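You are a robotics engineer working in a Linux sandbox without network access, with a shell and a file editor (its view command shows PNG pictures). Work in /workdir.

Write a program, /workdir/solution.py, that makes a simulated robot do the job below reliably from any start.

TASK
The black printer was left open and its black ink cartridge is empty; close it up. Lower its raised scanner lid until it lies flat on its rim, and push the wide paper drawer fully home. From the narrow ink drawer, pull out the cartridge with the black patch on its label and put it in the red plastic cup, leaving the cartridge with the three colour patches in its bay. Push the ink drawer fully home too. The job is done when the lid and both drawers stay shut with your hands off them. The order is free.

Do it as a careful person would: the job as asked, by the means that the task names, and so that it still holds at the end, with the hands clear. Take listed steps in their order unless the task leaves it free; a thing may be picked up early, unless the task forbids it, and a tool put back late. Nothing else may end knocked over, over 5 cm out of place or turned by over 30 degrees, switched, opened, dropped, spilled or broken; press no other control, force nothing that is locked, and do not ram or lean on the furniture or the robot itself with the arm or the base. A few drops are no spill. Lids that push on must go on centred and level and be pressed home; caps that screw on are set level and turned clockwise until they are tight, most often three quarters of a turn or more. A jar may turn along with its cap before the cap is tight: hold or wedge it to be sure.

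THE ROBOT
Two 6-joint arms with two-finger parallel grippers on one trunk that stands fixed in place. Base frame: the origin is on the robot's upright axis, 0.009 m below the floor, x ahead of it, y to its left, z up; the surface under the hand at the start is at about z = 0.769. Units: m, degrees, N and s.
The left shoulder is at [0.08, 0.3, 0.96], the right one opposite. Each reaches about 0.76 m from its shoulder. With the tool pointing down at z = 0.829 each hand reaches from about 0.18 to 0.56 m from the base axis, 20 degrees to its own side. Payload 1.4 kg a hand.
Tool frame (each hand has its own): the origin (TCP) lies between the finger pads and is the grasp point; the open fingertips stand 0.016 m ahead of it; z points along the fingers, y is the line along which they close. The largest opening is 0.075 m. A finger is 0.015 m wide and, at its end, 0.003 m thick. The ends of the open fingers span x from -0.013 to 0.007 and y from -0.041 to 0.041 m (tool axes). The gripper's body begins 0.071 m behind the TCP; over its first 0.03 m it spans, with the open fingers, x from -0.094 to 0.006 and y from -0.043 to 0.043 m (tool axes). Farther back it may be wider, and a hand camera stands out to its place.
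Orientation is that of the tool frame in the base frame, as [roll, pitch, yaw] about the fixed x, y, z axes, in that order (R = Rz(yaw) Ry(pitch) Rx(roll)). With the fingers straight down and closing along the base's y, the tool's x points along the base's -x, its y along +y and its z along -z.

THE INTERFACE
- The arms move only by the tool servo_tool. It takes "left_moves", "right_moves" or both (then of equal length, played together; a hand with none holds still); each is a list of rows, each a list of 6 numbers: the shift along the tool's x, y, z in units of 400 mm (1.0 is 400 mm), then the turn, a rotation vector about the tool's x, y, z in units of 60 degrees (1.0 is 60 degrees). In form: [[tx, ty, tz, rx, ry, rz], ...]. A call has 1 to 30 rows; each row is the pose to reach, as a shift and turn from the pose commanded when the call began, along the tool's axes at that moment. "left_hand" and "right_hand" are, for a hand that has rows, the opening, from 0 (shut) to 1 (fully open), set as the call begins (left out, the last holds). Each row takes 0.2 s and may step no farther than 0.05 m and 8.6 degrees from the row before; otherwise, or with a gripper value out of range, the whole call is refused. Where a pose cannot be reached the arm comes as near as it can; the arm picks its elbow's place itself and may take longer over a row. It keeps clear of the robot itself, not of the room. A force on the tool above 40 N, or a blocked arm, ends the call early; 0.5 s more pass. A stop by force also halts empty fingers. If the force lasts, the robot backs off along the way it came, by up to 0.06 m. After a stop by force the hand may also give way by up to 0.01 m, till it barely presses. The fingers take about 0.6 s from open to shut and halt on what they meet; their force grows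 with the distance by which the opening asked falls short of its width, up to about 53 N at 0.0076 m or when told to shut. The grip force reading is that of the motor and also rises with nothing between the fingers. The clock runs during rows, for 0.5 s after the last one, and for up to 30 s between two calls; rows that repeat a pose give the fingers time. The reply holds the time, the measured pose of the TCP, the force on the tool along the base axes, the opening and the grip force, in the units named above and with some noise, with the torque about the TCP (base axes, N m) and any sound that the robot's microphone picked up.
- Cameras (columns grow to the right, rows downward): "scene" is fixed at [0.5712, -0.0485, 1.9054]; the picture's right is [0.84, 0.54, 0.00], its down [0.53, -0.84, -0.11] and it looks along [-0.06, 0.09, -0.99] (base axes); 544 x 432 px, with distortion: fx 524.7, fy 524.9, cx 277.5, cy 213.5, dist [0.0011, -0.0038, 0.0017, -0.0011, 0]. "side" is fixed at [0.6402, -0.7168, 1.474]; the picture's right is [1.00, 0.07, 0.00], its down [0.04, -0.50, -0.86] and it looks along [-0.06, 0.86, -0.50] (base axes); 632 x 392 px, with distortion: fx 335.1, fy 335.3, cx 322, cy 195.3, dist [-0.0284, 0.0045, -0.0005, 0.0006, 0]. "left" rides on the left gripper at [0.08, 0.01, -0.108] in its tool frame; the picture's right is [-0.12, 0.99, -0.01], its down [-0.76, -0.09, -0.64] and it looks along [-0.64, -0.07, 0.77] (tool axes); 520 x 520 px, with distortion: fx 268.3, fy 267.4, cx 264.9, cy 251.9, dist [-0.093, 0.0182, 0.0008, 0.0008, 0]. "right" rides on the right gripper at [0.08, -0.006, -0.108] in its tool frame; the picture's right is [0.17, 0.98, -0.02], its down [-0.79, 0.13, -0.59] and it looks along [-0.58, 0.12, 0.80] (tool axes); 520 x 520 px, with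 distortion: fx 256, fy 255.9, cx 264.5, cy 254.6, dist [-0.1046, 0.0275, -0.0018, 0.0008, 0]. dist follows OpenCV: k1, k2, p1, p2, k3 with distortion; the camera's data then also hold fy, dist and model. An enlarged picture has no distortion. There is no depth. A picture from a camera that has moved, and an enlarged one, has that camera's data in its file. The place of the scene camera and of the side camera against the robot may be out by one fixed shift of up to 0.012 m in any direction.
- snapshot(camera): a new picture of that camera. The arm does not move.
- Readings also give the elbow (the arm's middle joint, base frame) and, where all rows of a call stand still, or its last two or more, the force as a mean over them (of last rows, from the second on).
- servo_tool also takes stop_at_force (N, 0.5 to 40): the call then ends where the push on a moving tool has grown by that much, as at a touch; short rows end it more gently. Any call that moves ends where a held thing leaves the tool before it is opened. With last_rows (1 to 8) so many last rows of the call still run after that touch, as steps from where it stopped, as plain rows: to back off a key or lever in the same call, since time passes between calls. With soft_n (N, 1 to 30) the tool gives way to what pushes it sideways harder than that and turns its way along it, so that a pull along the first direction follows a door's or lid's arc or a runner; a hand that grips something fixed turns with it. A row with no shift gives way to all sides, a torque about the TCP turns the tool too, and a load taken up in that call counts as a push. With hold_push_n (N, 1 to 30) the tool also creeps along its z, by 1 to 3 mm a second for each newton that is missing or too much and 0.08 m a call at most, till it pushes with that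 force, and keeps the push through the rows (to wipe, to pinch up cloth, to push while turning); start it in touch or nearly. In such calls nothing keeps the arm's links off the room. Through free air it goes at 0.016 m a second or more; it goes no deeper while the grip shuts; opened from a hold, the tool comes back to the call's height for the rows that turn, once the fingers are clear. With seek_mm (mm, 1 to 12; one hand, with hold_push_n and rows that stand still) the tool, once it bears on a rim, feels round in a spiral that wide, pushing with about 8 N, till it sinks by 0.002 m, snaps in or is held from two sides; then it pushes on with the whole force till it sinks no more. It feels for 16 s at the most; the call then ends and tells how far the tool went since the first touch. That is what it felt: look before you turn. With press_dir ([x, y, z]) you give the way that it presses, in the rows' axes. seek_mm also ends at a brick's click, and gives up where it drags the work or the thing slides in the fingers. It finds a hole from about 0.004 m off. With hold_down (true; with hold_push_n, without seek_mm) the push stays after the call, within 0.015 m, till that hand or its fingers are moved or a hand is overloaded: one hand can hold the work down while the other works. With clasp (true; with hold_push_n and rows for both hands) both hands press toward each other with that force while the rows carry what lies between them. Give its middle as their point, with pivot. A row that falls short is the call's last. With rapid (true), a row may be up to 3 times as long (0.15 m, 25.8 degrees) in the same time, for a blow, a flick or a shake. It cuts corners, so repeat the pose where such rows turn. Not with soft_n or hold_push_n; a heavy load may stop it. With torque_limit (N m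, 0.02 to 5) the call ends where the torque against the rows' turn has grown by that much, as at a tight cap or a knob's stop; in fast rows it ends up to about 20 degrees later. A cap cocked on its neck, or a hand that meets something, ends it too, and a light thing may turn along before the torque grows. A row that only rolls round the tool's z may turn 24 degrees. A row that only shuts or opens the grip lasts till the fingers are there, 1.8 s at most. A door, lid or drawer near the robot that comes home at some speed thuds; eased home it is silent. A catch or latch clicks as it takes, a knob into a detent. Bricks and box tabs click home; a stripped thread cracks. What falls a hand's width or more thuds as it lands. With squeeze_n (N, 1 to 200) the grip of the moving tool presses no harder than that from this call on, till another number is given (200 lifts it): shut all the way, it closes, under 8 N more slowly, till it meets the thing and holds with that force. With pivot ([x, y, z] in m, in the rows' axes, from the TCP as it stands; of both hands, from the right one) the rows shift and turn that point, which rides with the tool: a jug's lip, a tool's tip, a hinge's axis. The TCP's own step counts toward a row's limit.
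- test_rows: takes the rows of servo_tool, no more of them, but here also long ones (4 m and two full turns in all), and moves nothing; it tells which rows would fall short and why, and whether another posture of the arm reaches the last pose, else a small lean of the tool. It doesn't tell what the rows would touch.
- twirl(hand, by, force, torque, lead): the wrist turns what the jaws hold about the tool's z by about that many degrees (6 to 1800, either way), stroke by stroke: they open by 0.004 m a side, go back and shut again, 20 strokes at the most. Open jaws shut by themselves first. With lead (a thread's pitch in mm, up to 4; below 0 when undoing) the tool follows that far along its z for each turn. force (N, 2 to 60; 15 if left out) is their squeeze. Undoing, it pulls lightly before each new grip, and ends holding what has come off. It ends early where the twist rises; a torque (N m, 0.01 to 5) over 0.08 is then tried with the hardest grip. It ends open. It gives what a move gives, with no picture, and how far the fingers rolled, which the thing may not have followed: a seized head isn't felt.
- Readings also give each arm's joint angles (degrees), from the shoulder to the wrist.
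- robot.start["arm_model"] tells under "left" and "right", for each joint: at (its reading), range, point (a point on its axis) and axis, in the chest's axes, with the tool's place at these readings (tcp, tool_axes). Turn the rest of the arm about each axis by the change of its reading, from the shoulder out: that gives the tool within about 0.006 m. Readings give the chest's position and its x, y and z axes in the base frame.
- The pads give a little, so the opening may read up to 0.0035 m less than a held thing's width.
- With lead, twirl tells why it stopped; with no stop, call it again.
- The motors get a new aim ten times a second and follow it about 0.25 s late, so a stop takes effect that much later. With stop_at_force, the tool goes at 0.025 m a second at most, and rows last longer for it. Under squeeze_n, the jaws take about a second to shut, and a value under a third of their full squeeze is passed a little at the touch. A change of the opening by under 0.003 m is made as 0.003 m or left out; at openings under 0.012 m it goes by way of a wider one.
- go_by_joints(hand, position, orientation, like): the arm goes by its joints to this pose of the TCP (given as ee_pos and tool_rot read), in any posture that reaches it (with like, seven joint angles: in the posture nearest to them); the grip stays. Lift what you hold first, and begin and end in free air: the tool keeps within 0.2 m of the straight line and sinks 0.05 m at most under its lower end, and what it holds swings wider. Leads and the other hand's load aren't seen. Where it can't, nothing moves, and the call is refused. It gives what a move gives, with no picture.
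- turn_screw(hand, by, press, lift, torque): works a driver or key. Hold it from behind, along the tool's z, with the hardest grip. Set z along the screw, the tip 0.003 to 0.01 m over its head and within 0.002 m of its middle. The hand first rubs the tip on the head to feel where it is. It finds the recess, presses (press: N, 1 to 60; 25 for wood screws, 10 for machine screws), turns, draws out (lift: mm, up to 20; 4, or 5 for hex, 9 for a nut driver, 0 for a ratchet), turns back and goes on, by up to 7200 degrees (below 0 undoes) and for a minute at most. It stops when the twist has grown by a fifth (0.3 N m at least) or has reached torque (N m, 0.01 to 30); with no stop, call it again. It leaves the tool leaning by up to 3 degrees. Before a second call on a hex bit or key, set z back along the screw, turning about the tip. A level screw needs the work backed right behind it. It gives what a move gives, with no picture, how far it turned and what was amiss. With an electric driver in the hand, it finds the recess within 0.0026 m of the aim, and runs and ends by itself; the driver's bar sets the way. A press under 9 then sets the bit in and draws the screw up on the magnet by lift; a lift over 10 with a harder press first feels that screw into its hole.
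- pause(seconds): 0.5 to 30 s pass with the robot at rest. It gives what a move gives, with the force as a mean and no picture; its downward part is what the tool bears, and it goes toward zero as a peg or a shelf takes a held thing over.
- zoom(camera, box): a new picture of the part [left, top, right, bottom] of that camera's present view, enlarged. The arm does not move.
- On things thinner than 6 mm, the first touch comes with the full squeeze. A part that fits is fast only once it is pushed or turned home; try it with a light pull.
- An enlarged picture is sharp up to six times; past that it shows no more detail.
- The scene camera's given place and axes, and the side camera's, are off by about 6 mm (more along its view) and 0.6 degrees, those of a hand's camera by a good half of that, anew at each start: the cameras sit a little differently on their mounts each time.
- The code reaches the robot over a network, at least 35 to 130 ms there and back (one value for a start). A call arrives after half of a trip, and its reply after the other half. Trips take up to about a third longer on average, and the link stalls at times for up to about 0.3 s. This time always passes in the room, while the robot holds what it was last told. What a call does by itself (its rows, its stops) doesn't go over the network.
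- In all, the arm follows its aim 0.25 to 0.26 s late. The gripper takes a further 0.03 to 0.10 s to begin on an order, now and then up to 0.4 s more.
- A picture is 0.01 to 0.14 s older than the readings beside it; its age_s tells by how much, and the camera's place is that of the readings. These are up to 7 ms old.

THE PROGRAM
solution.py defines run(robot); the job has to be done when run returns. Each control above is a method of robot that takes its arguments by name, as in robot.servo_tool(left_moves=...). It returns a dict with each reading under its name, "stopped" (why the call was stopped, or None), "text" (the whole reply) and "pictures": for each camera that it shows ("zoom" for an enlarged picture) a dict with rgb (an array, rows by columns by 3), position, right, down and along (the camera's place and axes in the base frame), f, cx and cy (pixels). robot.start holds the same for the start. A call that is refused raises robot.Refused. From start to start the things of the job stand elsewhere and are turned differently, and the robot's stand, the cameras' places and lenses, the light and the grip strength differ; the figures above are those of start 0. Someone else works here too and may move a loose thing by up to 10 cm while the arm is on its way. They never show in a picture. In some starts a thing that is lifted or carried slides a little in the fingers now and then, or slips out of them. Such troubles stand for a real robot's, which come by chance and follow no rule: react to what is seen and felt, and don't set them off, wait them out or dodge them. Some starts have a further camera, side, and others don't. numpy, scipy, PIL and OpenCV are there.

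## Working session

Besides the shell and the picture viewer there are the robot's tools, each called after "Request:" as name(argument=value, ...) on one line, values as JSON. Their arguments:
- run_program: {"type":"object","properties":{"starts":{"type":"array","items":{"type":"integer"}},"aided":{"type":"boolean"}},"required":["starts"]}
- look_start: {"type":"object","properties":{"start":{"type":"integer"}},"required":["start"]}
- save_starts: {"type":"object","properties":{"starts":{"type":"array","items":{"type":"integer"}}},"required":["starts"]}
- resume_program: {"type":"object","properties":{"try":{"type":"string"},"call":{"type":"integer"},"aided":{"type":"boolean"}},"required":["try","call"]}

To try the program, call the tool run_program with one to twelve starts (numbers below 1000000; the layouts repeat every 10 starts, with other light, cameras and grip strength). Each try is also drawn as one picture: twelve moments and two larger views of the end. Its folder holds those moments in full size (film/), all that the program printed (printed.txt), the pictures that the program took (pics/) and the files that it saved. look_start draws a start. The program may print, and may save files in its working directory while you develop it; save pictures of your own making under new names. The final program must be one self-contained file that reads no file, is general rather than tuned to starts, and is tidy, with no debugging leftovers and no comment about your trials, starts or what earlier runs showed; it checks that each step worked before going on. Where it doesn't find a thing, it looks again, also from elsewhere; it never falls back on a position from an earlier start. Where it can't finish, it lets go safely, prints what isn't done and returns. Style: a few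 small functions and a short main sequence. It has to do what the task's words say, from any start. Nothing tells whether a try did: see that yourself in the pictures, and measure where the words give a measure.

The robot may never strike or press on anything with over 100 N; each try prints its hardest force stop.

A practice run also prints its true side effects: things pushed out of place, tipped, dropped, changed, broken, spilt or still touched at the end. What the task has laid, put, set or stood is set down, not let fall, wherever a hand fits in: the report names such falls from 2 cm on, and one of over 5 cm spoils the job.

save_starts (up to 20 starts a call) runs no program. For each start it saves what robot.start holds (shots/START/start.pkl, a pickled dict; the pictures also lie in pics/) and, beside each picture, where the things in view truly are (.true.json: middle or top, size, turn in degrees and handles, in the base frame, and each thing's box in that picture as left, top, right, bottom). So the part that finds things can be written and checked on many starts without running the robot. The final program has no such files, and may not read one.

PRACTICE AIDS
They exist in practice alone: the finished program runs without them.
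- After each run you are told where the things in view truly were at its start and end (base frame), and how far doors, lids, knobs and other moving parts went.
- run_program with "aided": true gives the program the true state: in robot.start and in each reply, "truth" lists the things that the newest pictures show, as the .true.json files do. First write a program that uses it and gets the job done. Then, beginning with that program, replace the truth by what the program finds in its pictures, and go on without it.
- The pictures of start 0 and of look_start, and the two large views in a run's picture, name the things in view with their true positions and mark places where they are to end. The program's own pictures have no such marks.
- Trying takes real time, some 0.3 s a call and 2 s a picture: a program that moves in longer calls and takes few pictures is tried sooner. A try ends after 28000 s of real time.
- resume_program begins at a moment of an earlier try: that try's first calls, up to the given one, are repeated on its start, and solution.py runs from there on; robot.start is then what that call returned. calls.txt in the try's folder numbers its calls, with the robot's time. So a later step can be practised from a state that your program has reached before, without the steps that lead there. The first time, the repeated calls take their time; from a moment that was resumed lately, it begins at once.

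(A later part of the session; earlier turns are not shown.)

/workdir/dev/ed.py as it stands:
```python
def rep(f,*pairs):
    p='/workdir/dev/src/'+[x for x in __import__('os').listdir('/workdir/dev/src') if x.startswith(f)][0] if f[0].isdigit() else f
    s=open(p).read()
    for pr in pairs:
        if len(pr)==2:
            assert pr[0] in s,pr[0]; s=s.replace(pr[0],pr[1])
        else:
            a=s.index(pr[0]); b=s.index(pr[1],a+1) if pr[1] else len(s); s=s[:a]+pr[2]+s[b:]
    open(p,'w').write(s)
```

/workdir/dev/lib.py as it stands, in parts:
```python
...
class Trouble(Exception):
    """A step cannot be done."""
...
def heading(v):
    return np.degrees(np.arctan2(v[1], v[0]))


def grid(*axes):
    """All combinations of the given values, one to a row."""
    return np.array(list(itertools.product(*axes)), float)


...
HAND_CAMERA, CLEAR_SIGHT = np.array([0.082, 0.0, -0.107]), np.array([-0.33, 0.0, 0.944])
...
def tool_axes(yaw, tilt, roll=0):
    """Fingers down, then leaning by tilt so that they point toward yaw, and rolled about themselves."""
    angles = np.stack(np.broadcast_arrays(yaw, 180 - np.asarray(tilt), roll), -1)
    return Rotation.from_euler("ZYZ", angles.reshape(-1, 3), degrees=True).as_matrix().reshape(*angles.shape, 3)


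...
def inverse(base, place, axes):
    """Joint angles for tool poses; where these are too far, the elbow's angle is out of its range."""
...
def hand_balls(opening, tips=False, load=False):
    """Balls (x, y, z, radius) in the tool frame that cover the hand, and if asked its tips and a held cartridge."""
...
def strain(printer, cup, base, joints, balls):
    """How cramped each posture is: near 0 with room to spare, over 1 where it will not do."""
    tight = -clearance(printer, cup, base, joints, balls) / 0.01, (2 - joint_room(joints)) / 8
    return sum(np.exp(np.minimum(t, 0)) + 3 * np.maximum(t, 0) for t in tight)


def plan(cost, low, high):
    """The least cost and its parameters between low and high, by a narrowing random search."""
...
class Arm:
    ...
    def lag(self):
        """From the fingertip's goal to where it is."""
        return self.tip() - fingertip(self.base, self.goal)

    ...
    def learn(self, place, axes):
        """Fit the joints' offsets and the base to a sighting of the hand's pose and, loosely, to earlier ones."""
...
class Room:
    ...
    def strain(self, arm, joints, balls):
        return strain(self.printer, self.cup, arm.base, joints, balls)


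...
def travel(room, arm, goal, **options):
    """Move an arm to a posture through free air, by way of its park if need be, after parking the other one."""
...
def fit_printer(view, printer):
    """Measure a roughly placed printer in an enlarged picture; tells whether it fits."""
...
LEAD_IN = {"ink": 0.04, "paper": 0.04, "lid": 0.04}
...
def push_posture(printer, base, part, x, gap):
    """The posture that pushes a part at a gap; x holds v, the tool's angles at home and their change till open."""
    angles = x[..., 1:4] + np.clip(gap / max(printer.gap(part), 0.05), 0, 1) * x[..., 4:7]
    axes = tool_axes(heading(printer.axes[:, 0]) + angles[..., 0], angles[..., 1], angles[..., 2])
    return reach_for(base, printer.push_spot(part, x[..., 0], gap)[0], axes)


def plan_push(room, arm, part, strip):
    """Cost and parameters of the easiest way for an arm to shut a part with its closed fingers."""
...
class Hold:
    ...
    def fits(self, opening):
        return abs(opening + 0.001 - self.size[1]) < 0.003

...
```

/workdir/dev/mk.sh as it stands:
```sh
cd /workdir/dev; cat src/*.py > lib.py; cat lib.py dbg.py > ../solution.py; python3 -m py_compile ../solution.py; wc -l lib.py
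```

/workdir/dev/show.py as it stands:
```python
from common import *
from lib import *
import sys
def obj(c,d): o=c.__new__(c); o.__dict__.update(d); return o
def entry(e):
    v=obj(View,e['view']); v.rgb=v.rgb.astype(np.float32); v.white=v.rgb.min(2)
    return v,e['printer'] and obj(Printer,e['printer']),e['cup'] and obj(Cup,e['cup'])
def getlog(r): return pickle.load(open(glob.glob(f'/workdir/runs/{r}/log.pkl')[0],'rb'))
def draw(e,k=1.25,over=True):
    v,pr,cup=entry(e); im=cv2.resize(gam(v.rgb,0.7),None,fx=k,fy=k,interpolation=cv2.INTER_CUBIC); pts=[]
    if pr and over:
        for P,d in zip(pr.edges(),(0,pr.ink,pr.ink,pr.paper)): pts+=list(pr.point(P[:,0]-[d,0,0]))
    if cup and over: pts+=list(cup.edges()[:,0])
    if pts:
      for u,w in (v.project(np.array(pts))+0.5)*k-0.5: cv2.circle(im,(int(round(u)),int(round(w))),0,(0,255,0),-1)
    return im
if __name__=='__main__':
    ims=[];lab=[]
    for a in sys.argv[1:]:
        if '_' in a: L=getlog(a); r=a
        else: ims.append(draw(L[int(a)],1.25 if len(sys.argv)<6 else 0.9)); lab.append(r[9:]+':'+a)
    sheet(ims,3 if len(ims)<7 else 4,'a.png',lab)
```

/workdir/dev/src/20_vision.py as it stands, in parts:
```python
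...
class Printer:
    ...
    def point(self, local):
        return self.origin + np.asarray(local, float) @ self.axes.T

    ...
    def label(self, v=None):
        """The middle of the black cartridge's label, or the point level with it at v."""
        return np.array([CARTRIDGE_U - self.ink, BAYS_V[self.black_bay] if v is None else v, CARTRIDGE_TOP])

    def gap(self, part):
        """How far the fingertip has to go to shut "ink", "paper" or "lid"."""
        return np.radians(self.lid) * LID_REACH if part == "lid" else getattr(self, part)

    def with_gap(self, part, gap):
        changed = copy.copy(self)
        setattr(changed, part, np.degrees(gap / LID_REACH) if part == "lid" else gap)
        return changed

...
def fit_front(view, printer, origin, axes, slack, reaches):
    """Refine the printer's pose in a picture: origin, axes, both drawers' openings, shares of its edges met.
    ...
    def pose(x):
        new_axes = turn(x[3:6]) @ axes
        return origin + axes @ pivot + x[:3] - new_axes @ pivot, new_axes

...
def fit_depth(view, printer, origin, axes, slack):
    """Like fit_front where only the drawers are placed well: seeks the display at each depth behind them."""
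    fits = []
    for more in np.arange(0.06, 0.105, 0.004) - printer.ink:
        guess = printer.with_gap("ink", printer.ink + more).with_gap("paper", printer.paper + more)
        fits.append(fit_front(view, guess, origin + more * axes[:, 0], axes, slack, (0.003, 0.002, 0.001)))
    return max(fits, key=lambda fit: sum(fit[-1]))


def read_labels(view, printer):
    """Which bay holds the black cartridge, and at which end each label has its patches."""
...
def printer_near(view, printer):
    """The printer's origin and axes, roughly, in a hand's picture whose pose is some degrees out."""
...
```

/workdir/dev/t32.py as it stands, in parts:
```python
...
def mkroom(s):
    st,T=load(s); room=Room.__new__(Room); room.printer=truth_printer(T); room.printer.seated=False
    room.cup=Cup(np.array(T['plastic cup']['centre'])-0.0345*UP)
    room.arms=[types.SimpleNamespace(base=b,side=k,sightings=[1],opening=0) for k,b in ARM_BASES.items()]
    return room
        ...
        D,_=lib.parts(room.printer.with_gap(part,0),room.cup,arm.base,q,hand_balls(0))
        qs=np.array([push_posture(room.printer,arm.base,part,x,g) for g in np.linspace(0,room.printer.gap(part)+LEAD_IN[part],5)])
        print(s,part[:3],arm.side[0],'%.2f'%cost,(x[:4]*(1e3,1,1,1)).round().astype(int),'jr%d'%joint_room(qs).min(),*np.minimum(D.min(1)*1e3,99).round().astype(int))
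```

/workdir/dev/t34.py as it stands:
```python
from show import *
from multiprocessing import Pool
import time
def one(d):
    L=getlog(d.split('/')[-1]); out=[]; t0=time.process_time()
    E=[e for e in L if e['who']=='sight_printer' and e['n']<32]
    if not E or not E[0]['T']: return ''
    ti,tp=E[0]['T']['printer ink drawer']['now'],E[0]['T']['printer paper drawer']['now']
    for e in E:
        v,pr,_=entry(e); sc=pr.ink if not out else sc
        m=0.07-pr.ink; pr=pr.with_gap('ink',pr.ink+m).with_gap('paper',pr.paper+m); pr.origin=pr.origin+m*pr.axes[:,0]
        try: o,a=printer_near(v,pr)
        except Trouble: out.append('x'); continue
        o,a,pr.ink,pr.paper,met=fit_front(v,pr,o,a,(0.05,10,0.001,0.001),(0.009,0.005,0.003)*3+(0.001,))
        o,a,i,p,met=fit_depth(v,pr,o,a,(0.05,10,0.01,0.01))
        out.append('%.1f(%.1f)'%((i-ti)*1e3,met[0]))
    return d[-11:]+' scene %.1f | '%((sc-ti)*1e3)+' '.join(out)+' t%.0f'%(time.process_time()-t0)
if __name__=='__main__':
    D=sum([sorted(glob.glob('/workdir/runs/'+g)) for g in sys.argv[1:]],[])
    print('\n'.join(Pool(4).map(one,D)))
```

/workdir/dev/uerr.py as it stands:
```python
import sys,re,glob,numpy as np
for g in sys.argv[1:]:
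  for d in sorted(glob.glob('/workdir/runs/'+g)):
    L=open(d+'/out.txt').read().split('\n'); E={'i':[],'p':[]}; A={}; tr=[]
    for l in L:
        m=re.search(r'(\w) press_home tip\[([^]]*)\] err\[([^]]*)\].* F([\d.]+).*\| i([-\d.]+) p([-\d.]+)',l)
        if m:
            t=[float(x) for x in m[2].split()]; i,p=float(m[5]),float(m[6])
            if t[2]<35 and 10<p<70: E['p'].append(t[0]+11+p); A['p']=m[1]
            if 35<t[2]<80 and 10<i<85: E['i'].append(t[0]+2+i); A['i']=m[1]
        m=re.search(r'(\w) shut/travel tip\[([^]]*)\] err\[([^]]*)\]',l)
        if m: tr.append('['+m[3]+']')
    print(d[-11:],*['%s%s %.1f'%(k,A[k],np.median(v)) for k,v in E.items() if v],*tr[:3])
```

```bash
cd /workdir/runs/027_start40; grep -n "learn\|fit \|mount" out.txt | cut -c1-170 | sed -n '1,2p;16,40p'; grep "straddle\|grip\|pull" out.txt | cut -c1-220; cd ../../dev;  python3 show.py 027_start40 0 $(grep "sight_printer" ../runs/027_start40/out.txt | awk '{print $2}' | sed -n '1,3p;7,8p')
```

```text
4:  mount [1.6 0.7 5.7]
9:  mount [2.2 -0.8 -4.1]
35:  fit [96.8 79.8] [0.94 0.83 1.00 1.00]
36:  learn surprise [1.7 -8.4 -15.9] [3.1 1.1 -4.6] offs [-0.7 0.7 0.2 0.6 -0.3 4.2] shift [8 -7 -7]
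40:  fit [96.5 79.9] [1.00 0.82 1.00 1.00]
41:  learn surprise [-1.0 1.0 -0.0] [0.1 -0.1 -0.4] offs [-0.7 0.7 0.2 0.5 -0.3 4.4] shift [7 -6 -8]
45:  fit [96.2 79.4] [0.97 0.83 1.00 1.00]
46:  learn surprise [-0.7 -4.6 -0.8] [0.3 0.1 0.0] offs [-1.1 0.5 0.3 0.8 -0.1 4.2] shift [9 -8 -9]
51:  fit [96.3 80.2] [0.92 0.91 1.00 1.00]
52:  learn surprise [-0.9 -17.2 -11.3] [-2.0 -0.8 -0.8] offs [-0.4 0.1 0.2 0.1 -1.9 -0.8] shift [-4 -8 -10]
56:  fit [96.2 80.2] [0.94 0.88 1.00 0.94]
57:  learn surprise [-2.0 1.8 -0.2] [-0.2 0.3 0.3] offs [-0.2 0.1 0.3 0.3 -1.9 -0.8] shift [-5 -7 -10]
61:  fit [96.1 80.1] [1.00 0.91 1.00 1.00]
62:  learn surprise [2.1 -2.0 0.2] [0.2 -0.4 -0.0] offs [-0.3 -0.0 0.3 0.2 -1.9 -0.8] shift [-3 -9 -10]
67:  fit [96.0 79.9] [1.00 0.91 1.00 1.00]
68:  learn surprise [0.7 2.4 0.8] [0.8 0.3 1.2] offs [0.1 -0.2 0.0 0.6 -1.7 -0.5] shift [-0 -10 -11]
71:  fit [96.1 79.8] [0.92 0.91 1.00 1.00]
72:  learn surprise [0.1 -0.0 -0.5] [0.6 0.3 1.0] offs [0.2 -0.2 0.0 0.7 -1.6 -0.5] shift [1 -12 -12]
115:  fit [100.5 80.3] [1.00 0.71 1.00 1.00]
28 r straddle/travel tip[-74.9 -142.0 142.9] err[1.1 -0.4 -2.6] dq[-0.14 0.34 0.54 -0.18 -0.20 -0.30] op28.6 ft[-1 1 1]
30 r straddle/slide tip[-55.2 -140.1 115.8] err[0.8 0.5 -0.7] dq[-0.27 0.26 0.17 -0.79 0.55 -0.20] op28.6 ft[-7 -3 -0]
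32 r straddle/slide tip[-56.8 -138.9 83.3] err[-0.8 1.7 -0.2] dq[0.06 0.70 0.47 -0.41 -0.41 0.18] op28.6 ft[0 1 2]
33 r straddle/slide tip[-52.9 -140.4 71.5] err[-1.5 0.2 -2.0] dq[-0.29 0.68 -0.74 -0.48 0.29 -0.41] op28.6 ft[-5 -4 1]
39 r straddle/slide tip[-46.2 -138.7 65.6] err[1.0 1.4 1.1] dq[-0.25 0.85 -0.95 0.55 0.28 -0.33] op28.6 ft[-6 -3 1]
40 r straddle/slide tip[-42.4 -137.9 56.7] err[0.6 0.9 1.2] dq[-0.29 0.72 -0.49 -0.16 0.54 -0.42] op28.6 ft[-7 -4 1]
41 r grip tip[-41.7 -139.6 56.7] err[1.4 -0.8 1.2] dq[-0.16 0.53 0.04 -0.79 0.57 -0.05] op21.0 ft[-7 -4 2] | i96.4 p80.0 l28.0 c[-43 -141 44] t2 cup[-90 -368 34] pr[0 0 0]
42 r pull_cartridge/slide tip[-42.1 -140.7 59.3] err[1.0 0.9 -8.2] dq[-0.12 -1.84 -0.04 0.86 -0.09 -0.12] op21.3 ft[7 4 -4] | i96.5 p80.0 l28.0 c[-44 -141 44] t2 cup[-90 -368 34] pr[0 0 0]
43 r pull_cartridge/slide tip[-44.3 -141.3 62.5] err[-1.2 0.3 -15.0] dq[-0.16 -2.11 -0.77 1.31 -0.21 -0.21] op21.3 ft[3 2 -4] | i97.9 p80.0 l27.9 c[-46 -142 48] t2 cup[-90 -368 34] pr[0 0 0]
44 r pull_cartridge/slide tip[-45.8 -141.5 70.6] err[-2.8 0.1 -16.9] dq[-0.11 -2.02 -1.05 1.07 -0.58 -0.26] op21.3 ft[2 1 -5] | i99.8 p80.0 l27.9 c[-48 -142 56] t2 cup[-90 -368 34] pr[0 0 0]
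45 r pull_cartridge/slide tip[-45.7 -140.6 83.1] err[-2.7 1.0 -14.4] dq[-0.16 -1.88 -0.74 0.65 -0.64 -0.28] op21.3 ft[10 6 -4] | i99.9 p80.0 l27.9 c[-48 -142 68] t2 cup[-90 -368 34] pr[0 0 0]
46 r pull_cartridge/slide tip[-44.6 -140.7 102.2] err[-1.5 0.9 -5.3] dq[-0.14 -1.16 -0.31 0.02 -0.46 -0.33] op21.3 ft[-0 -0 -3] | i99.9 p80.0 l27.9 c[-46 -141 88] t2 cup[-90 -368 34] pr[0 0 0]
47 r pull_cartridge/slide tip[-48.1 -143.7 123.6] err[-2.1 -0.1 -6.9] dq[-0.01 -0.98 -0.99 0.46 -0.43 -0.14] op21.3 ft[2 1 -2] | i99.9 p80.0 l27.9 c[-50 -144 109] t2 cup[-90 -368 34] pr[0 0 0]
```

View /workdir/tmp/a.png

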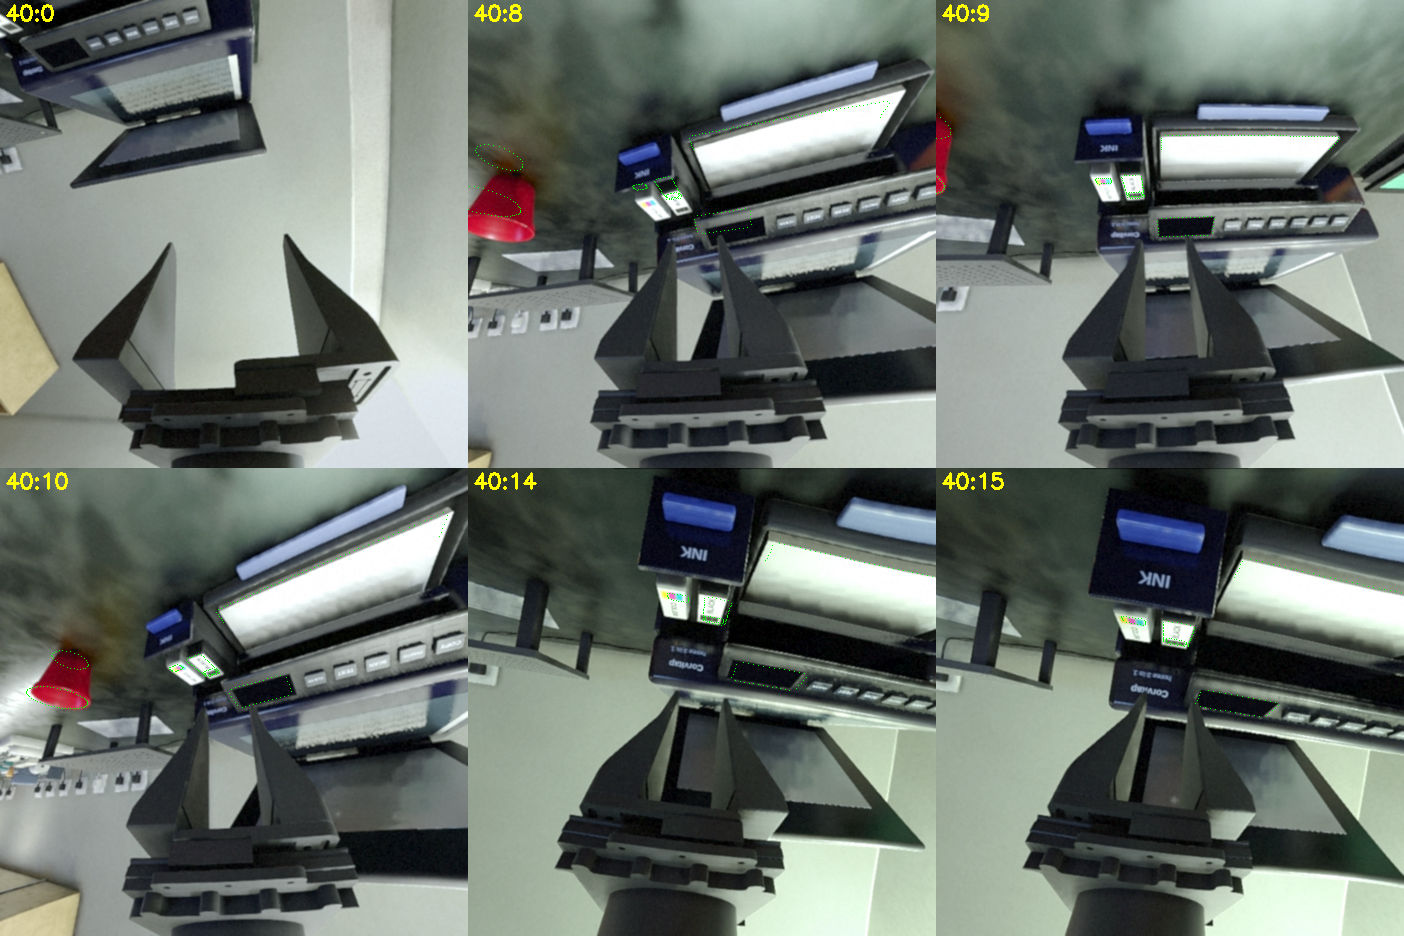

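```bash
cd /workdir/dev; sed -i 's/axes, slack, (0.003, 0.002, 0.001)))/axes, slack, (0.005, 0.003, 0.002, 0.001)))/' src/20_vision.py; sh mk.sh;  OMP_NUM_THREADS=1 python3 t34.py '027_start4[269]' '02[145]_start27' 026_start45 020_start24
```

```text
1335 lib.py
027_start42 scene 0.5 | -1.2(1.0) -0.9(0.9) -0.5(1.0) -0.8(0.9) -0.2(1.0) -0.9(1.0) -1.8(1.0) t12
027_start46 scene -35.9 | -1.1(1.0) -1.4(1.0) -1.0(0.9) -1.0(1.0) -0.2(1.0) -1.3(1.0) -1.4(1.0) -1.9(0.8) t14
027_start49 scene 1.1 | -1.0(1.0) -0.1(0.9) -1.5(0.9) 0.0(1.0) 0.2(0.9) -0.9(1.0) -0.9(0.8) t12
021_start27 scene -0.1 | -1.1(1.0) -0.7(0.9) -0.5(1.0) -0.5(0.9) -0.2(0.9) -0.5(1.0) -2.1(1.0) t12
024_start27 scene -0.1 | -1.2(1.0) -0.8(1.0) -0.4(0.9) 0.5(0.7) -0.1(0.9) -0.5(1.0) -1.3(0.9) t12
025_start27 scene -0.1 | -1.2(0.9) -0.8(0.9) -0.5(0.9) 0.7(0.7) -0.6(1.0) -0.3(1.0) -1.7(0.9) t12
026_start45 scene 0.7 | -0.9(1.0) -0.2(0.9) -1.1(0.9) -1.1(1.0) -0.8(0.7) t9
020_start24 scene 1.1 | -0.4(0.9) -0.9(0.9) -0.4(0.9) -0.6(1.0) 0.0(1.0) -0.7(1.0) x t11
```

```bash
cd /workdir/dev; python3 - <<'E'
from ed import rep
rep('60',('def fit_printer(view','def find_printer','''def fit_printer(view, printer):
    """Measure a roughly placed printer in an enlarged picture; tells whether it fits."""
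    slack = (0.01, 0.01, 0.01, 0.02)
    printer.origin, printer.axes, printer.ink, printer.paper, _ = fit_front(
        view, printer, printer.origin, printer.axes, slack, (0.01, 0.006, 0.003))
    printer.black_bay, printer.patch_ends = read_labels(view, printer)
    printer.origin, printer.axes, printer.ink, printer.paper, met = fit_depth(
        view, printer, printer.origin, printer.axes, slack)
    return min(met[1:]) > 0.5


'''),
('def sight_printer(room','def take_stock','''def correct_depth(view, printer, origin, axes):
    """Shift the printer's body to where a hand's picture shows it behind the drawers."""
    *_, ink, paper, met = fit_depth(view, printer, origin, axes, (0.05, 10, 0.01, 0.01))
    if met[0] > 0.75:
        printer.origin = printer.origin + (ink - printer.ink) * printer.axes[:, 0]
        printer.ink, printer.paper = ink, paper


def sight_printer(room, arm, rough=False):
    """Learn from the hand's picture of the printer where the hand truly is; rough, where both are little known."""
    printer, view = room.printer, arm.view()
    origin, axes = printer_near(view, printer) if rough else (printer.origin, printer.axes)
    slack = (0.05, 10 if rough else 1.5, 0.001, 0.001)
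    origin, axes, ink, _, met = fit_front(view, printer, origin, axes, slack, (0.009, 0.005, 0.003) * 3 + (0.001,))
    if min(met[1:3]) < 0.45 or max(met[0], met[3]) < 0.45:
        raise Trouble(f"the {arm.side} hand does not see the printer")
    printer.ink = ink
    place, tool = arm.pose()
    arm.learn(printer.point((place - origin) @ axes), printer.axes @ axes.T @ tool)
    if rough and met[0] < 0.7:
        correct_depth(view, printer, origin, axes)


def plan_look(room, arm, target, angles):
    """Cost and posture in which the hand's camera sees a point clear of the fingers, with the tool near some angles."""
    usual = np.r_[angles, 0.24] + (heading(room.printer.axes[:, 0]), 0, 0, 0)

    def posture(x):
        axes = tool_axes(x[..., 0], x[..., 1], x[..., 2])
        return inverse(arm.base, target - axes @ HAND_CAMERA - x[..., 3:] * (axes @ CLEAR_SIGHT), axes)

    def cost(x):
        unusual = np.sum(((x - usual) / (90, 40, 60, 0.2)) ** 2, axis=1)
        return 4 * room.strain(arm, posture(x), hand_balls(arm.opening, tips=True) + (0, 0, 0, 0.01)) + unusual

    least, best = plan(cost, usual - (45, 15, 20, 0.03), usual + (45, 20, 20, 0.1))
    return least, posture(best)


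def looks(room, arms, target, sides):
    """Bring the arms in turn to see a point of the printer from several sides, each a yaw, tilt and roll."""
    for arm, angles in itertools.product(arms, sides):
        cost, posture = plan_look(room, arm, room.printer.point(target), angles)
        if cost < 1.5:
            travel(room, arm, posture, rest=3)
            yield arm


'''),
('''room.printer.label(-0.11)):
        with contextlib.suppress(Trouble):
            sight_printer(room, arm)''','''room.printer.label(-0.11), [(0, 25, 0), (20, 50, -50), (-20, 50, 50)]):
        with contextlib.suppress(Trouble):
            sight_printer(room, arm, rough=True)'''),
('(-0.04, 0, 0.26), tilt=100)','(-0.04, 0, 0.26), grid((0, 25, -25), (100,), (0,)))'))
rep('10',('"paper": (-0.011, 0.0, 0.016)','"paper": (-0.011, 0.0, 0.014)'))
rep('70',('LEAD_IN = {"ink": 0.04, "paper": 0.04, "lid": 0.04}','LEAD_IN = 0.035'),('LEAD_IN[part]','LEAD_IN'),
('''            break
        way =''','''            break
        if part != "lid" and arm.lag()[2] > 0.009 and force < 5:
            raise Trouble("the fingertip has got over its front")
        way ='''),
('gap < 0.035 or gap > printer.gap(part) - 0.01','gap < 0.035 or -0.01 < gap - printer.gap(part) < 0.028'))
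rep('40',('(0.15, 0.1, 0.06, 0.03, 0.015, 0)','(0.2, 0.15, 0.1, 0.07, 0.05, 0.03, 0.015, 0)'))
E
sed -i 's/LEAD_IN\[part\]/LEAD_IN/' t32.py; sh mk.sh; python3 t32.py ink paper lid | grep '^[58]' | cut -c1-100
cat > t35.py <<'E'
from t32 import *
for s in range(10):
    room=mkroom(s); o=[]
    for arm in room.arms:
        arm.opening=0.029
        for a in [(0, 25, 0), (20, 50, -50), (-20, 50, 50),(-20,50,-50),(20,50,50)]:
            o.append('%.2f'%plan_look(room,arm,room.printer.point(room.printer.label(-0.11)),a)[0])
        o.append('|')
    print(s,*o)
E
python3 t35.py; cd ../runs; python3 - <<'E'
import glob,re
o=[]
for d in glob.glob('02[0-7]*/out.txt'):
    for l in open(d):
        m=re.search(r'(\w) press_home tip\[([^]]*)\] err\[([^]]*)\].* F([\d.]+)',l)
        if m and float(m[2].split()[2])<90 and 'start42' not in d: o.append((float(m[3].split()[2]),float(m[4]),d[:11],m[2]))
print(*sorted(o)[-8:],sep='\n')
E
```

```text
1344 lib.py
5 ink l 0.33 [-167    6   52   99] jr27 15 40 40 22 13 44 58 98 20 64 42 70 99 99 28
5 pap l 0.44 [ 102  -38   43 -140] jr26 17 11 11 99 99 99 7 31 28 13 99 89 99 99 99
5 lid l 0.18 [158  40  24 -63] jr23 26 61 47 99 99 99 99 99 16 99 99 99 99 99 99
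8 ink l 0.29 [-164   15   63  119] jr27 17 42 42 14 15 45 56 96 23 31 51 68 99 99 41
8 pap l 0.36 [ 102  -16   54 -108] jr22 22 15 25 99 99 99 12 28 39 16 99 74 99 99 99
8 lid l 0.17 [-120  -24   26  -13] jr22 26 57 42 99 84 99 99 99 16 99 99 95 99 99 99
0 0.08 0.07 0.01 0.01 0.03 | 0.20 0.02 0.09 0.07 0.02 |
1 0.04 0.08 0.03 0.03 0.04 | 0.11 0.02 0.13 0.06 0.02 |
2 0.04 0.06 0.03 0.03 0.03 | 0.14 0.02 0.17 0.10 0.03 |
3 0.07 0.14 0.01 0.02 0.05 | 0.05 0.03 0.11 0.03 0.04 |
4 0.07 0.07 0.01 0.01 0.03 | 0.11 0.02 0.12 0.05 0.02 |
5 0.05 0.25 0.34 0.33 0.12 | 25.28 0.55 4.07 3.89 0.51 |
6 0.09 0.06 0.01 0.01 0.03 | 0.16 0.02 0.12 0.07 0.02 |
7 0.05 0.08 0.02 0.02 0.04 | 0.14 0.02 0.11 0.06 0.02 |
8 0.04 0.23 0.33 0.34 0.11 | 61.14 0.76 19.60 36.80 0.67 |
9 0.06 0.02 0.06 0.02 0.02 | 0.48 0.11 0.66 1.25 0.17 |
(4.3, 3.5, '027_start49', '-59.7 -100.5 20.3')
(4.7, 2.1, '023_start26', '-22.1 -101.1 20.7')
(4.8, 0.0, '024_start35', '-42.6 -99.6 20.8')
(4.8, 0.0, '024_start35', '-7.7 -98.2 20.8')
(4.8, 1.7, '021_start30', '-19.6 -101.6 20.8')
(4.8, 3.5, '027_start40', '-76.3 -98.9 20.8')
(5.1, 0.0, '024_start35', '-23.5 -99.5 21.1')
(9.6, 14.9, '024_start12', '8.7 97.7 25.6')
```

```bash
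cd /workdir/dev; cat > t36.py <<'E'
from t32 import *
for s in (5,15):
  room=mkroom(s); room.printer.ink=0; arm=room.arms[0]
  for x in ([.1,-19,56,-109,0,-10,0],plan_push(room,arm,'paper',(0.09,0.102))[1],plan_push(room,arm,'paper',(-0.102,-0.09))[1]):
    x=np.array(x); print(x.round(2))
    for g in (0.115,0.08,0.04,0):
        q=push_posture(room.printer,arm.base,'paper',x,g); st=room.printer.with_gap('paper',min(g-0.005,0.08))
        D,_=lib.parts(st,room.cup,arm.base,q,hand_balls(0))
        print('  ',g,'%.2f'%strain(st,room.cup,arm.base,q,hand_balls(0)),q.round(),*np.minimum(D.min(1)*1e3,99).round().astype(int))
E
python3 t36.py | head -15
```

```text
[   0.1  -19.    56.  -109.     0.   -10.     0. ]
   0.115 10.30 [115.  19. 155.   1. -46. -27.] 99 99 99 99 99 99 44 42 99 19 99 -30 99 15 99
   0.08 7.07 [107.  20. 153.  -8. -44. -39.] 99 75 87 99 99 99 15 27 99 19 99 -20 99 48 99
   0.04 0.63 [101.  26. 151. -20. -47. -49.] 60 43 54 99 99 99 16 28 75 17 99 6 99 79 99
   0 0.39 [ 96.  33. 148. -33. -49. -59.] 21 17 26 99 99 99 17 29 38 11 99 33 99 92 99
[   0.1   -37.99   42.97 -140.     -0.74   -1.55   -3.24]
   0.115 0.27 [113.  27. 141.  23. -40. -37.] 99 97 99 99 99 99 41 44 99 15 99 15 99 63 99
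   0.08 0.33 [106.  28. 139.  18. -41. -46.] 96 63 75 99 99 99 12 32 99 15 99 36 99 95 99
   0.04 0.32 [100.  30. 135.  14. -42. -54.] 56 27 38 99 99 99 12 32 67 14 99 62 99 99 99
   0 0.33 [ 94.  33. 130.  10. -42. -60.] 17 11 11 99 99 99 12 32 28 13 99 89 99 99 99
[ -0.1   20.63  49.75 125.52  13.54 -15.55  11.95]
   0.115 0.41 [-11.  20. 144.  20.  34.  41.] 99 93 99 99 99 99 40 42 99 20 99 12 99 67 10
   0.08 0.35 [ -4.  22. 141.  16.  34.  50.] 94 59 70 83 95 99 11 30 99 20 94 29 99 99 19
   0.04 0.28 [ -1.  26. 142.   2.  41.  57.] 58 30 41 46 58 97 14 29 70 17 69 37 99 99 32
   0 0.44 [  3.  31. 144. -20.  45.  69.] 21 9 17 9 21 64 17 29 36 10 45 45 99 99 35
```

```bash
cd /workdir/dev; python3 - <<'E'
from ed import rep
rep('70',('np.clip(gap / max(printer.gap(part), 0.05), 0, 1)','np.clip(gap / max(printer.gap(part) + LEAD_IN, 0.08), 0, 1)'),('LEAD_IN = 0.035','LEAD_IN = 0.032'))
E
sh mk.sh; python3 t32.py ink paper lid | cut -c1-100 | grep 'pap\|^[58]'; grep "plan_push" ../runs/026_start45/out.txt ../runs/024_start35/out.txt | cut -c1-120
```

```text
1344 lib.py
0 pap l 0.23 [-101  -11   62   88] jr39 26 27 34 18 30 79 15 18 41 18 85 99 99 99 99
1 pap l 0.22 [-101  -14   61   88] jr36 25 24 32 19 30 80 14 17 40 18 88 99 99 99 99
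2 pap r 0.23 [-97  20  62 -79] jr52 24 24 33 17 26 80 13 14 40 17 62 99 99 99 99
3 pap l 0.27 [-101  -19   61   83] jr41 24 24 32 20 31 81 14 16 40 18 92 85 99 99 50
4 pap l 0.23 [101  -2  57 -80] jr34 23 20 25 99 99 99 15 22 38 19 99 99 99 99 99
5 ink l 0.32 [-167    3   52   96] jr29 15 38 38 23 13 44 58 93 20 64 45 65 99 99 29
5 pap l 0.42 [ 102  -37   44 -140] jr25 17 12 12 99 99 99 8 31 30 12 99 88 99 99 99
5 lid l 0.18 [-148  -38   30  -18] jr27 25 57 42 99 82 97 99 99 15 99 99 99 99 99 99
6 pap l 0.23 [102  -1  57 -83] jr38 24 21 26 99 99 99 15 23 38 20 99 99 99 99 99
7 pap l 0.23 [-97  -5  63  90] jr42 27 29 36 17 29 79 16 17 42 18 79 99 99 99 99
8 ink l 0.29 [-163   13   65  115] jr25 18 41 41 14 16 46 54 95 23 30 54 60 99 99 41
8 pap l 0.35 [ 100  -10   54 -106] jr25 24 16 25 99 99 99 14 24 39 17 99 69 99 99 99
8 lid l 0.17 [-88 -17  29  -8] jr25 25 56 41 99 90 99 99 99 15 99 99 80 99 99 99
9 pap l 0.24 [-98  18  62 -79] jr36 24 25 34 17 26 80 14 14 40 17 67 99 99 99 99
../runs/026_start45/out.txt:  plan plan_push 0.33 [-0.17 2.73 51.19 95.15 0.81 -11.46 0.78]
../runs/026_start45/out.txt:  plan plan_push 0.54 [-0.10 14.17 52.33 118.73 0.19 -21.14 19.22]
../runs/026_start45/out.txt:  plan plan_push 0.42 [0.10 -39.82 44.59 -140.00 5.12 -2.11 0.13]
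../runs/026_start45/out.txt:  plan plan_push 0.18 [0.09 22.97 27.67 8.01 -0.86 12.84 3.09]
../runs/024_start35/out.txt:  plan plan_push 0.38 [-0.16 6.84 49.74 107.88 2.75 -15.15 -2.62]
../runs/024_start35/out.txt:  plan plan_push 0.76 [-0.10 20.54 49.74 116.36 15.10 -17.24 12.17]
../runs/024_start35/out.txt:  plan plan_push 0.75 [0.10 -29.50 42.56 -133.82 -0.99 -1.88 3.73]
../runs/024_start35/out.txt:  plan plan_push 0.73 [-0.10 18.22 48.30 116.65 2.07 -22.04 9.73]
../runs/024_start35/out.txt:  plan plan_push 0.75 [0.10 -29.50 42.56 -133.82 -0.99 -1.88 3.73]
../runs/024_start35/out.txt:  plan plan_push 0.19 [-0.05 -17.25 15.46 0.74 -0.31 21.98 0.60]
```

Request:
run_program(starts=[46], aided=true)

```text
start 46: the program ran to its end; ended at 217 s after 129 calls; force stops 0; side effects: none; picture: runs/028_start46/film.png
truly, at the start (base frame, m): printer scanner lid middle [0.849, 0.1, 0.983], turned to 32.2 degrees (shut 0.0, open 70.0); printer paper drawer middle [0.725, 0.114, 0.77], slid to 0.08 (shut 0.0, open 0.29); black ink cartridge middle [0.602, -0.014, 0.803], turned 83.0 degrees; plastic cup middle [0.562, -0.233, 0.795], turned 107.0 degrees; printer ink drawer middle [0.605, -0.03, 0.793], slid to 0.1 (shut 0.0, open 0.1); power adapter middle [0.475, 0.409, 0.681], turned 172.0 degrees; printer power key middle [0.656, 0.235, 0.867], slid to -0.0 (shut 0.0, open 0.003); printer copy key middle [0.653, 0.207, 0.867], slid to -0.0 (shut 0.0, open 0.003); printer photo key middle [0.65, 0.179, 0.867], slid to -0.0 (shut 0.0, open 0.003); printer scan key middle [0.647, 0.152, 0.867], slid to -0.0 (shut 0.0, open 0.003); printer test page key middle [0.644, 0.124, 0.867], slid to -0.0 (shut 0.0, open 0.003); printer head clean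 key middle [0.64, 0.096, 0.867], slid to -0.0 (shut 0.0, open 0.003); colour ink cartridge middle [0.599, -0.044, 0.803], turned -97.0 degrees; black tape roll middle [0.608, 0.468, 0.682], turned -5.0 degrees; wooden plaque middle [0.499, 0.576, 0.672], turned -101.0 degrees; perforated monitor riser middle [0.735, -0.467, 0.814], turned -104.0 degrees
truly, at the end (base frame, m): printer scanner lid middle [0.823, 0.103, 0.897], turned to -0.0 degrees (shut 0.0, open 70.0); printer paper drawer middle [0.804, 0.105, 0.77], slid to 0.0 (shut 0.0, open 0.29); black ink cartridge middle [0.561, -0.235, 0.812], turned 93.0 degrees; plastic cup middle [0.561, -0.234, 0.795], turned 106.0 degrees; printer ink drawer middle [0.704, -0.041, 0.793], slid to 0.0 (shut 0.0, open 0.1)
truly, parts that move: printer scanner lid turns from 0 (shut) to 70 (open) degrees: 32.2 at the start, -0 to 32.2 on the way, -0 at the end; printer paper drawer slides from 0 (shut) to 290 (open) mm: 80 at the start, -0 to 80 on the way, 0 at the end; printer ink drawer slides from 0 (shut) to 100 (open) mm: 100 at the start, -0 to 100 on the way, 0 at the end; printer power key slides from 0 (shut) to 3 (open) mm: -0 at the start, -0 to -0 on the way, -0 at the end; printer copy key slides from 0 (shut) to 3 (open) mm: -0 at the start, -0 to -0 on the way, -0 at the end; printer photo key slides from 0 (shut) to 3 (open) mm: -0 at the start, -0 to -0 on the way, -0 at the end; printer scan key slides from 0 (shut) to 3 (open) mm: -0 at the start, -0 to -0 on the way, -0 at the end; printer test page key slides from 0 (shut) to 3 (open) mm: -0 at the start, -0 to -0 on the way, -0 at the end
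The printer is closed up and the cartridge is in the cup.
```

```bash
cd /workdir/runs/028_start46; grep "learn\|mount\|plan_look" out.txt | cut -c1-150; python3 ../../dev/uerr.py '028*'
```

```text
  mount [-0.8 0.9 -1.4]
  mount [4.1 -3.0 -5.4]
  plan plan_look 0.14 [-14.08 36.36 -1.23 0.27]
  learn surprise [29.6 -6.4 0.0] [-0.2 0.3 -1.3] offs [0.3 0.7 -0.2 -0.7 -1.1 1.1] shift [26 -9 4]
  plan plan_look 0.07 [1.65 47.70 -45.89 0.26]
  learn surprise [-9.6 6.4 -1.4] [-0.5 -2.5 -1.0] offs [-0.3 0.5 0.7 -2.6 -0.7 1.1] shift [18 4 2]
  plan plan_look 0.02 [-23.55 49.74 50.04 0.26]
  learn surprise [-0.3 -5.9 1.5] [-0.1 -0.6 -0.7] offs [-0.4 0.5 0.6 -2.7 -0.8 1.2] shift [16 -1 3]
  plan plan_look 0.27 [10.54 40.93 1.74 0.27]
  learn surprise [18.1 -1.3 5.2] [-0.6 -3.6 -1.3] offs [-0.3 -0.1 -0.3 -2.2 -2.6 -0.9] shift [5 1 -3]
  plan plan_look 0.04 [12.84 48.28 -49.62 0.26]
  learn surprise [0.4 -0.6 -2.3] [-0.3 0.0 0.1] offs [-0.3 -0.1 -0.3 -2.1 -2.6 -1.0] shift [6 1 -6]
  plan plan_look 0.13 [-8.89 48.29 42.03 0.26]
  learn surprise [0.5 2.0 2.4] [0.2 -0.2 0.6] offs [-0.0 -0.2 -0.3 -2.1 -2.7 -0.9] shift [8 1 -4]
  learn surprise [1.9 -0.7 0.4] [0.6 0.5 0.9] offs [-0.1 -0.5 -0.3 -1.8 -2.3 -1.0] shift [10 0 -6]
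  plan plan_look 0.07 [4.69 95.35 -0.40 0.23]
028_start46 il -8.2 pl -6.7 [-0.7 -0.0 -0.8] [-2.0 -0.2 -3.0] [-0.3 -0.2 -0.6]
```

```bash
cd /workdir/dev; python3 - <<'E'
from ed import rep
rep('60',('def correct_depth(view','def plan_look','''def correct_depth(view, printer, origin, axes):
    """Shift the printer's body to where a hand's picture shows it behind the drawers; gives that fit, or None."""
    *_, ink, paper, met = fit = fit_depth(view, printer, origin, axes, (0.05, 10, 0.01, 0.01))
    if met[0] < 0.75 or min(met) < 0.45:
        return None
    printer.origin = printer.origin + (ink - printer.ink) * printer.axes[:, 0]
    printer.ink, printer.paper = ink, paper
    return fit


def sight_printer(room, arm, rough=False):
    """Learn from the hand's picture of the printer where the hand truly is; rough, where both are little known."""
    printer, view = room.printer, arm.view()
    origin, axes = printer_near(view, printer) if rough else (printer.origin, printer.axes)
    slack = (0.05, 10 if rough else 1.5, 0.001, 0.001)
    fit = fit_front(view, printer, origin, axes, slack, (0.009, 0.005, 0.003) * 3 + (0.001,))
    if rough and fit[-1][0] < 0.7:
        fit = correct_depth(view, printer, *fit[:2]) or fit
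    origin, axes, ink, _, met = fit
    if min(met[1:3]) < 0.45 or max(met[0], met[3]) < 0.45:
        raise Trouble(f"the {arm.side} hand does not see the printer")
    printer.ink = ink
    place, tool = arm.pose()
    arm.learn(printer.point((place - origin) @ axes), printer.axes @ axes.T @ tool)


'''))
E
sh mk.sh; grep -A1 "view.*sight_printer" ../runs/028_start46/out.txt | grep -v '^--' | cut -c1-80; python3 show.py 028_start46 8 9 10 11 12 13
```

```text
1347 lib.py
  view 8 sight_printer left
  fit [63.9 43.0] [0.00 0.85 0.75 1.00]
  view 9 sight_printer left
  fit [99.0 78.3] [0.94 0.70 0.96 0.95]
  view 10 sight_printer left
  fit [99.0 78.5] [1.00 0.70 0.75 1.00]
  view 11 sight_printer right
  fit [98.8 78.8] [1.00 0.83 1.00 0.92]
  view 12 sight_printer right
  fit [99.0 78.8] [0.97 0.79 1.00 0.80]
  view 13 sight_printer right
  plan plan_release 3.39 [-46.82 65.00]
  view 14 sight_printer right
  fit [98.6 78.9] [1.00 0.82 1.00 1.00]
  view 15 sight_printer right
  fit [98.7 78.5] [0.86 0.91 1.00 1.00]
```

View /workdir/tmp/a.png

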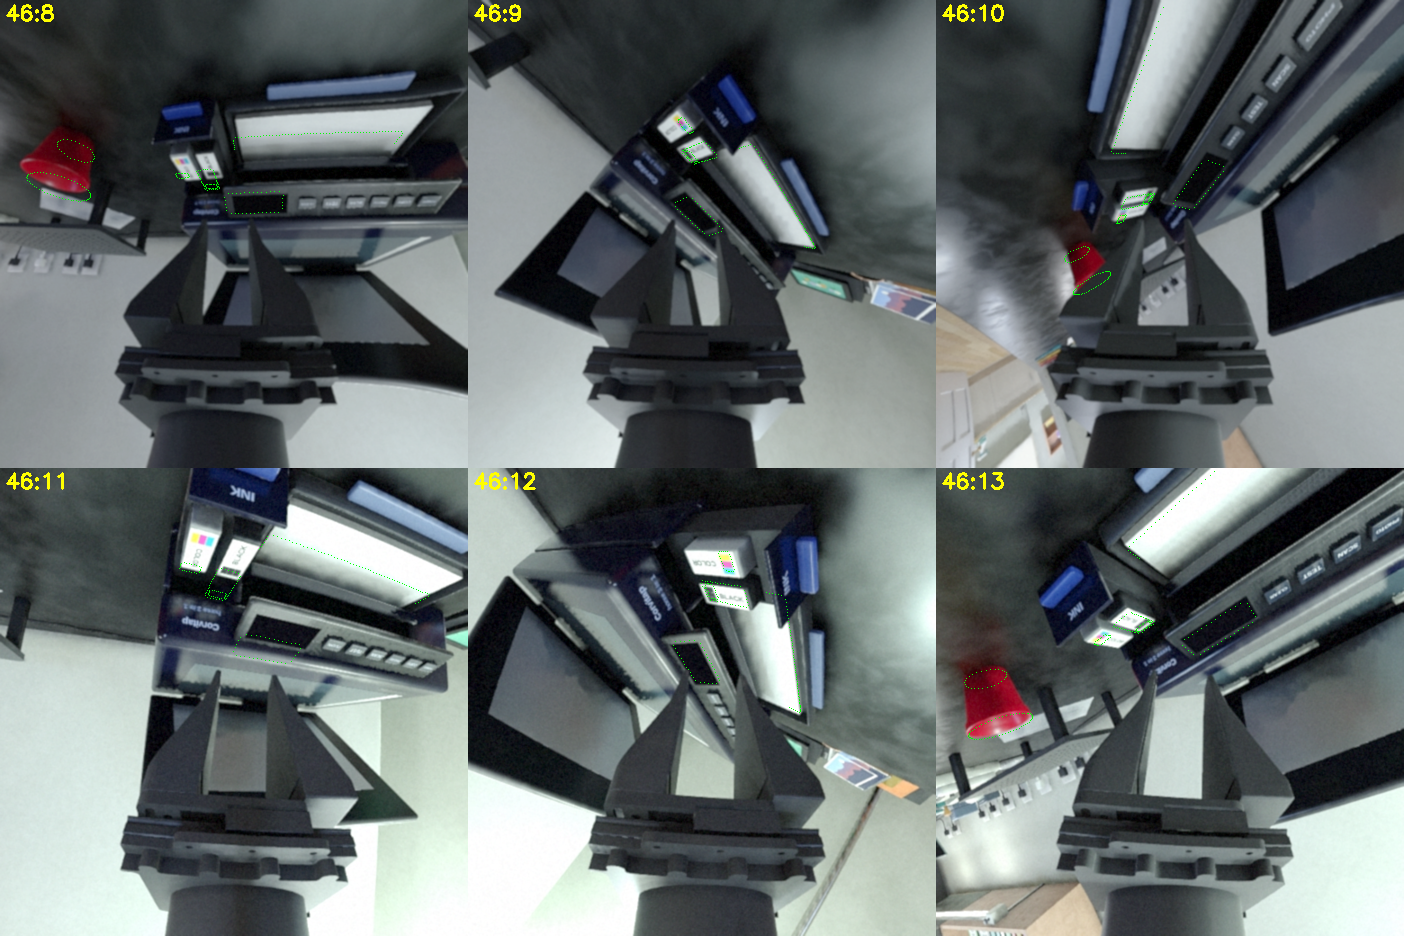

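```bash
cd /workdir/dev; python3 - <<'E'
from ed import rep
rep('60',('def sight_printer(room','    origin, axes, ink, _, met = fit\n','''def sight_printer(room, arm):
    """Learn from the hand's picture of the printer where the hand truly is."""
    printer, view = room.printer, arm.view()
    origin, axes = (printer.origin, printer.axes) if arm.sightings else printer_near(view, printer)
    slack = (0.05, 1.5 if arm.sightings else 10, 0.001, 0.001)
    fit = fit_front(view, printer, origin, axes, slack, (0.009, 0.005, 0.003) * 3 + (0.001,))
    if fit[-1][0] < 0.7:
        fit = correct_depth(view, printer, *fit[:2]) or fit
'''),(', rough=True',''))
E
sh mk.sh
```

```text
1347 lib.py
```

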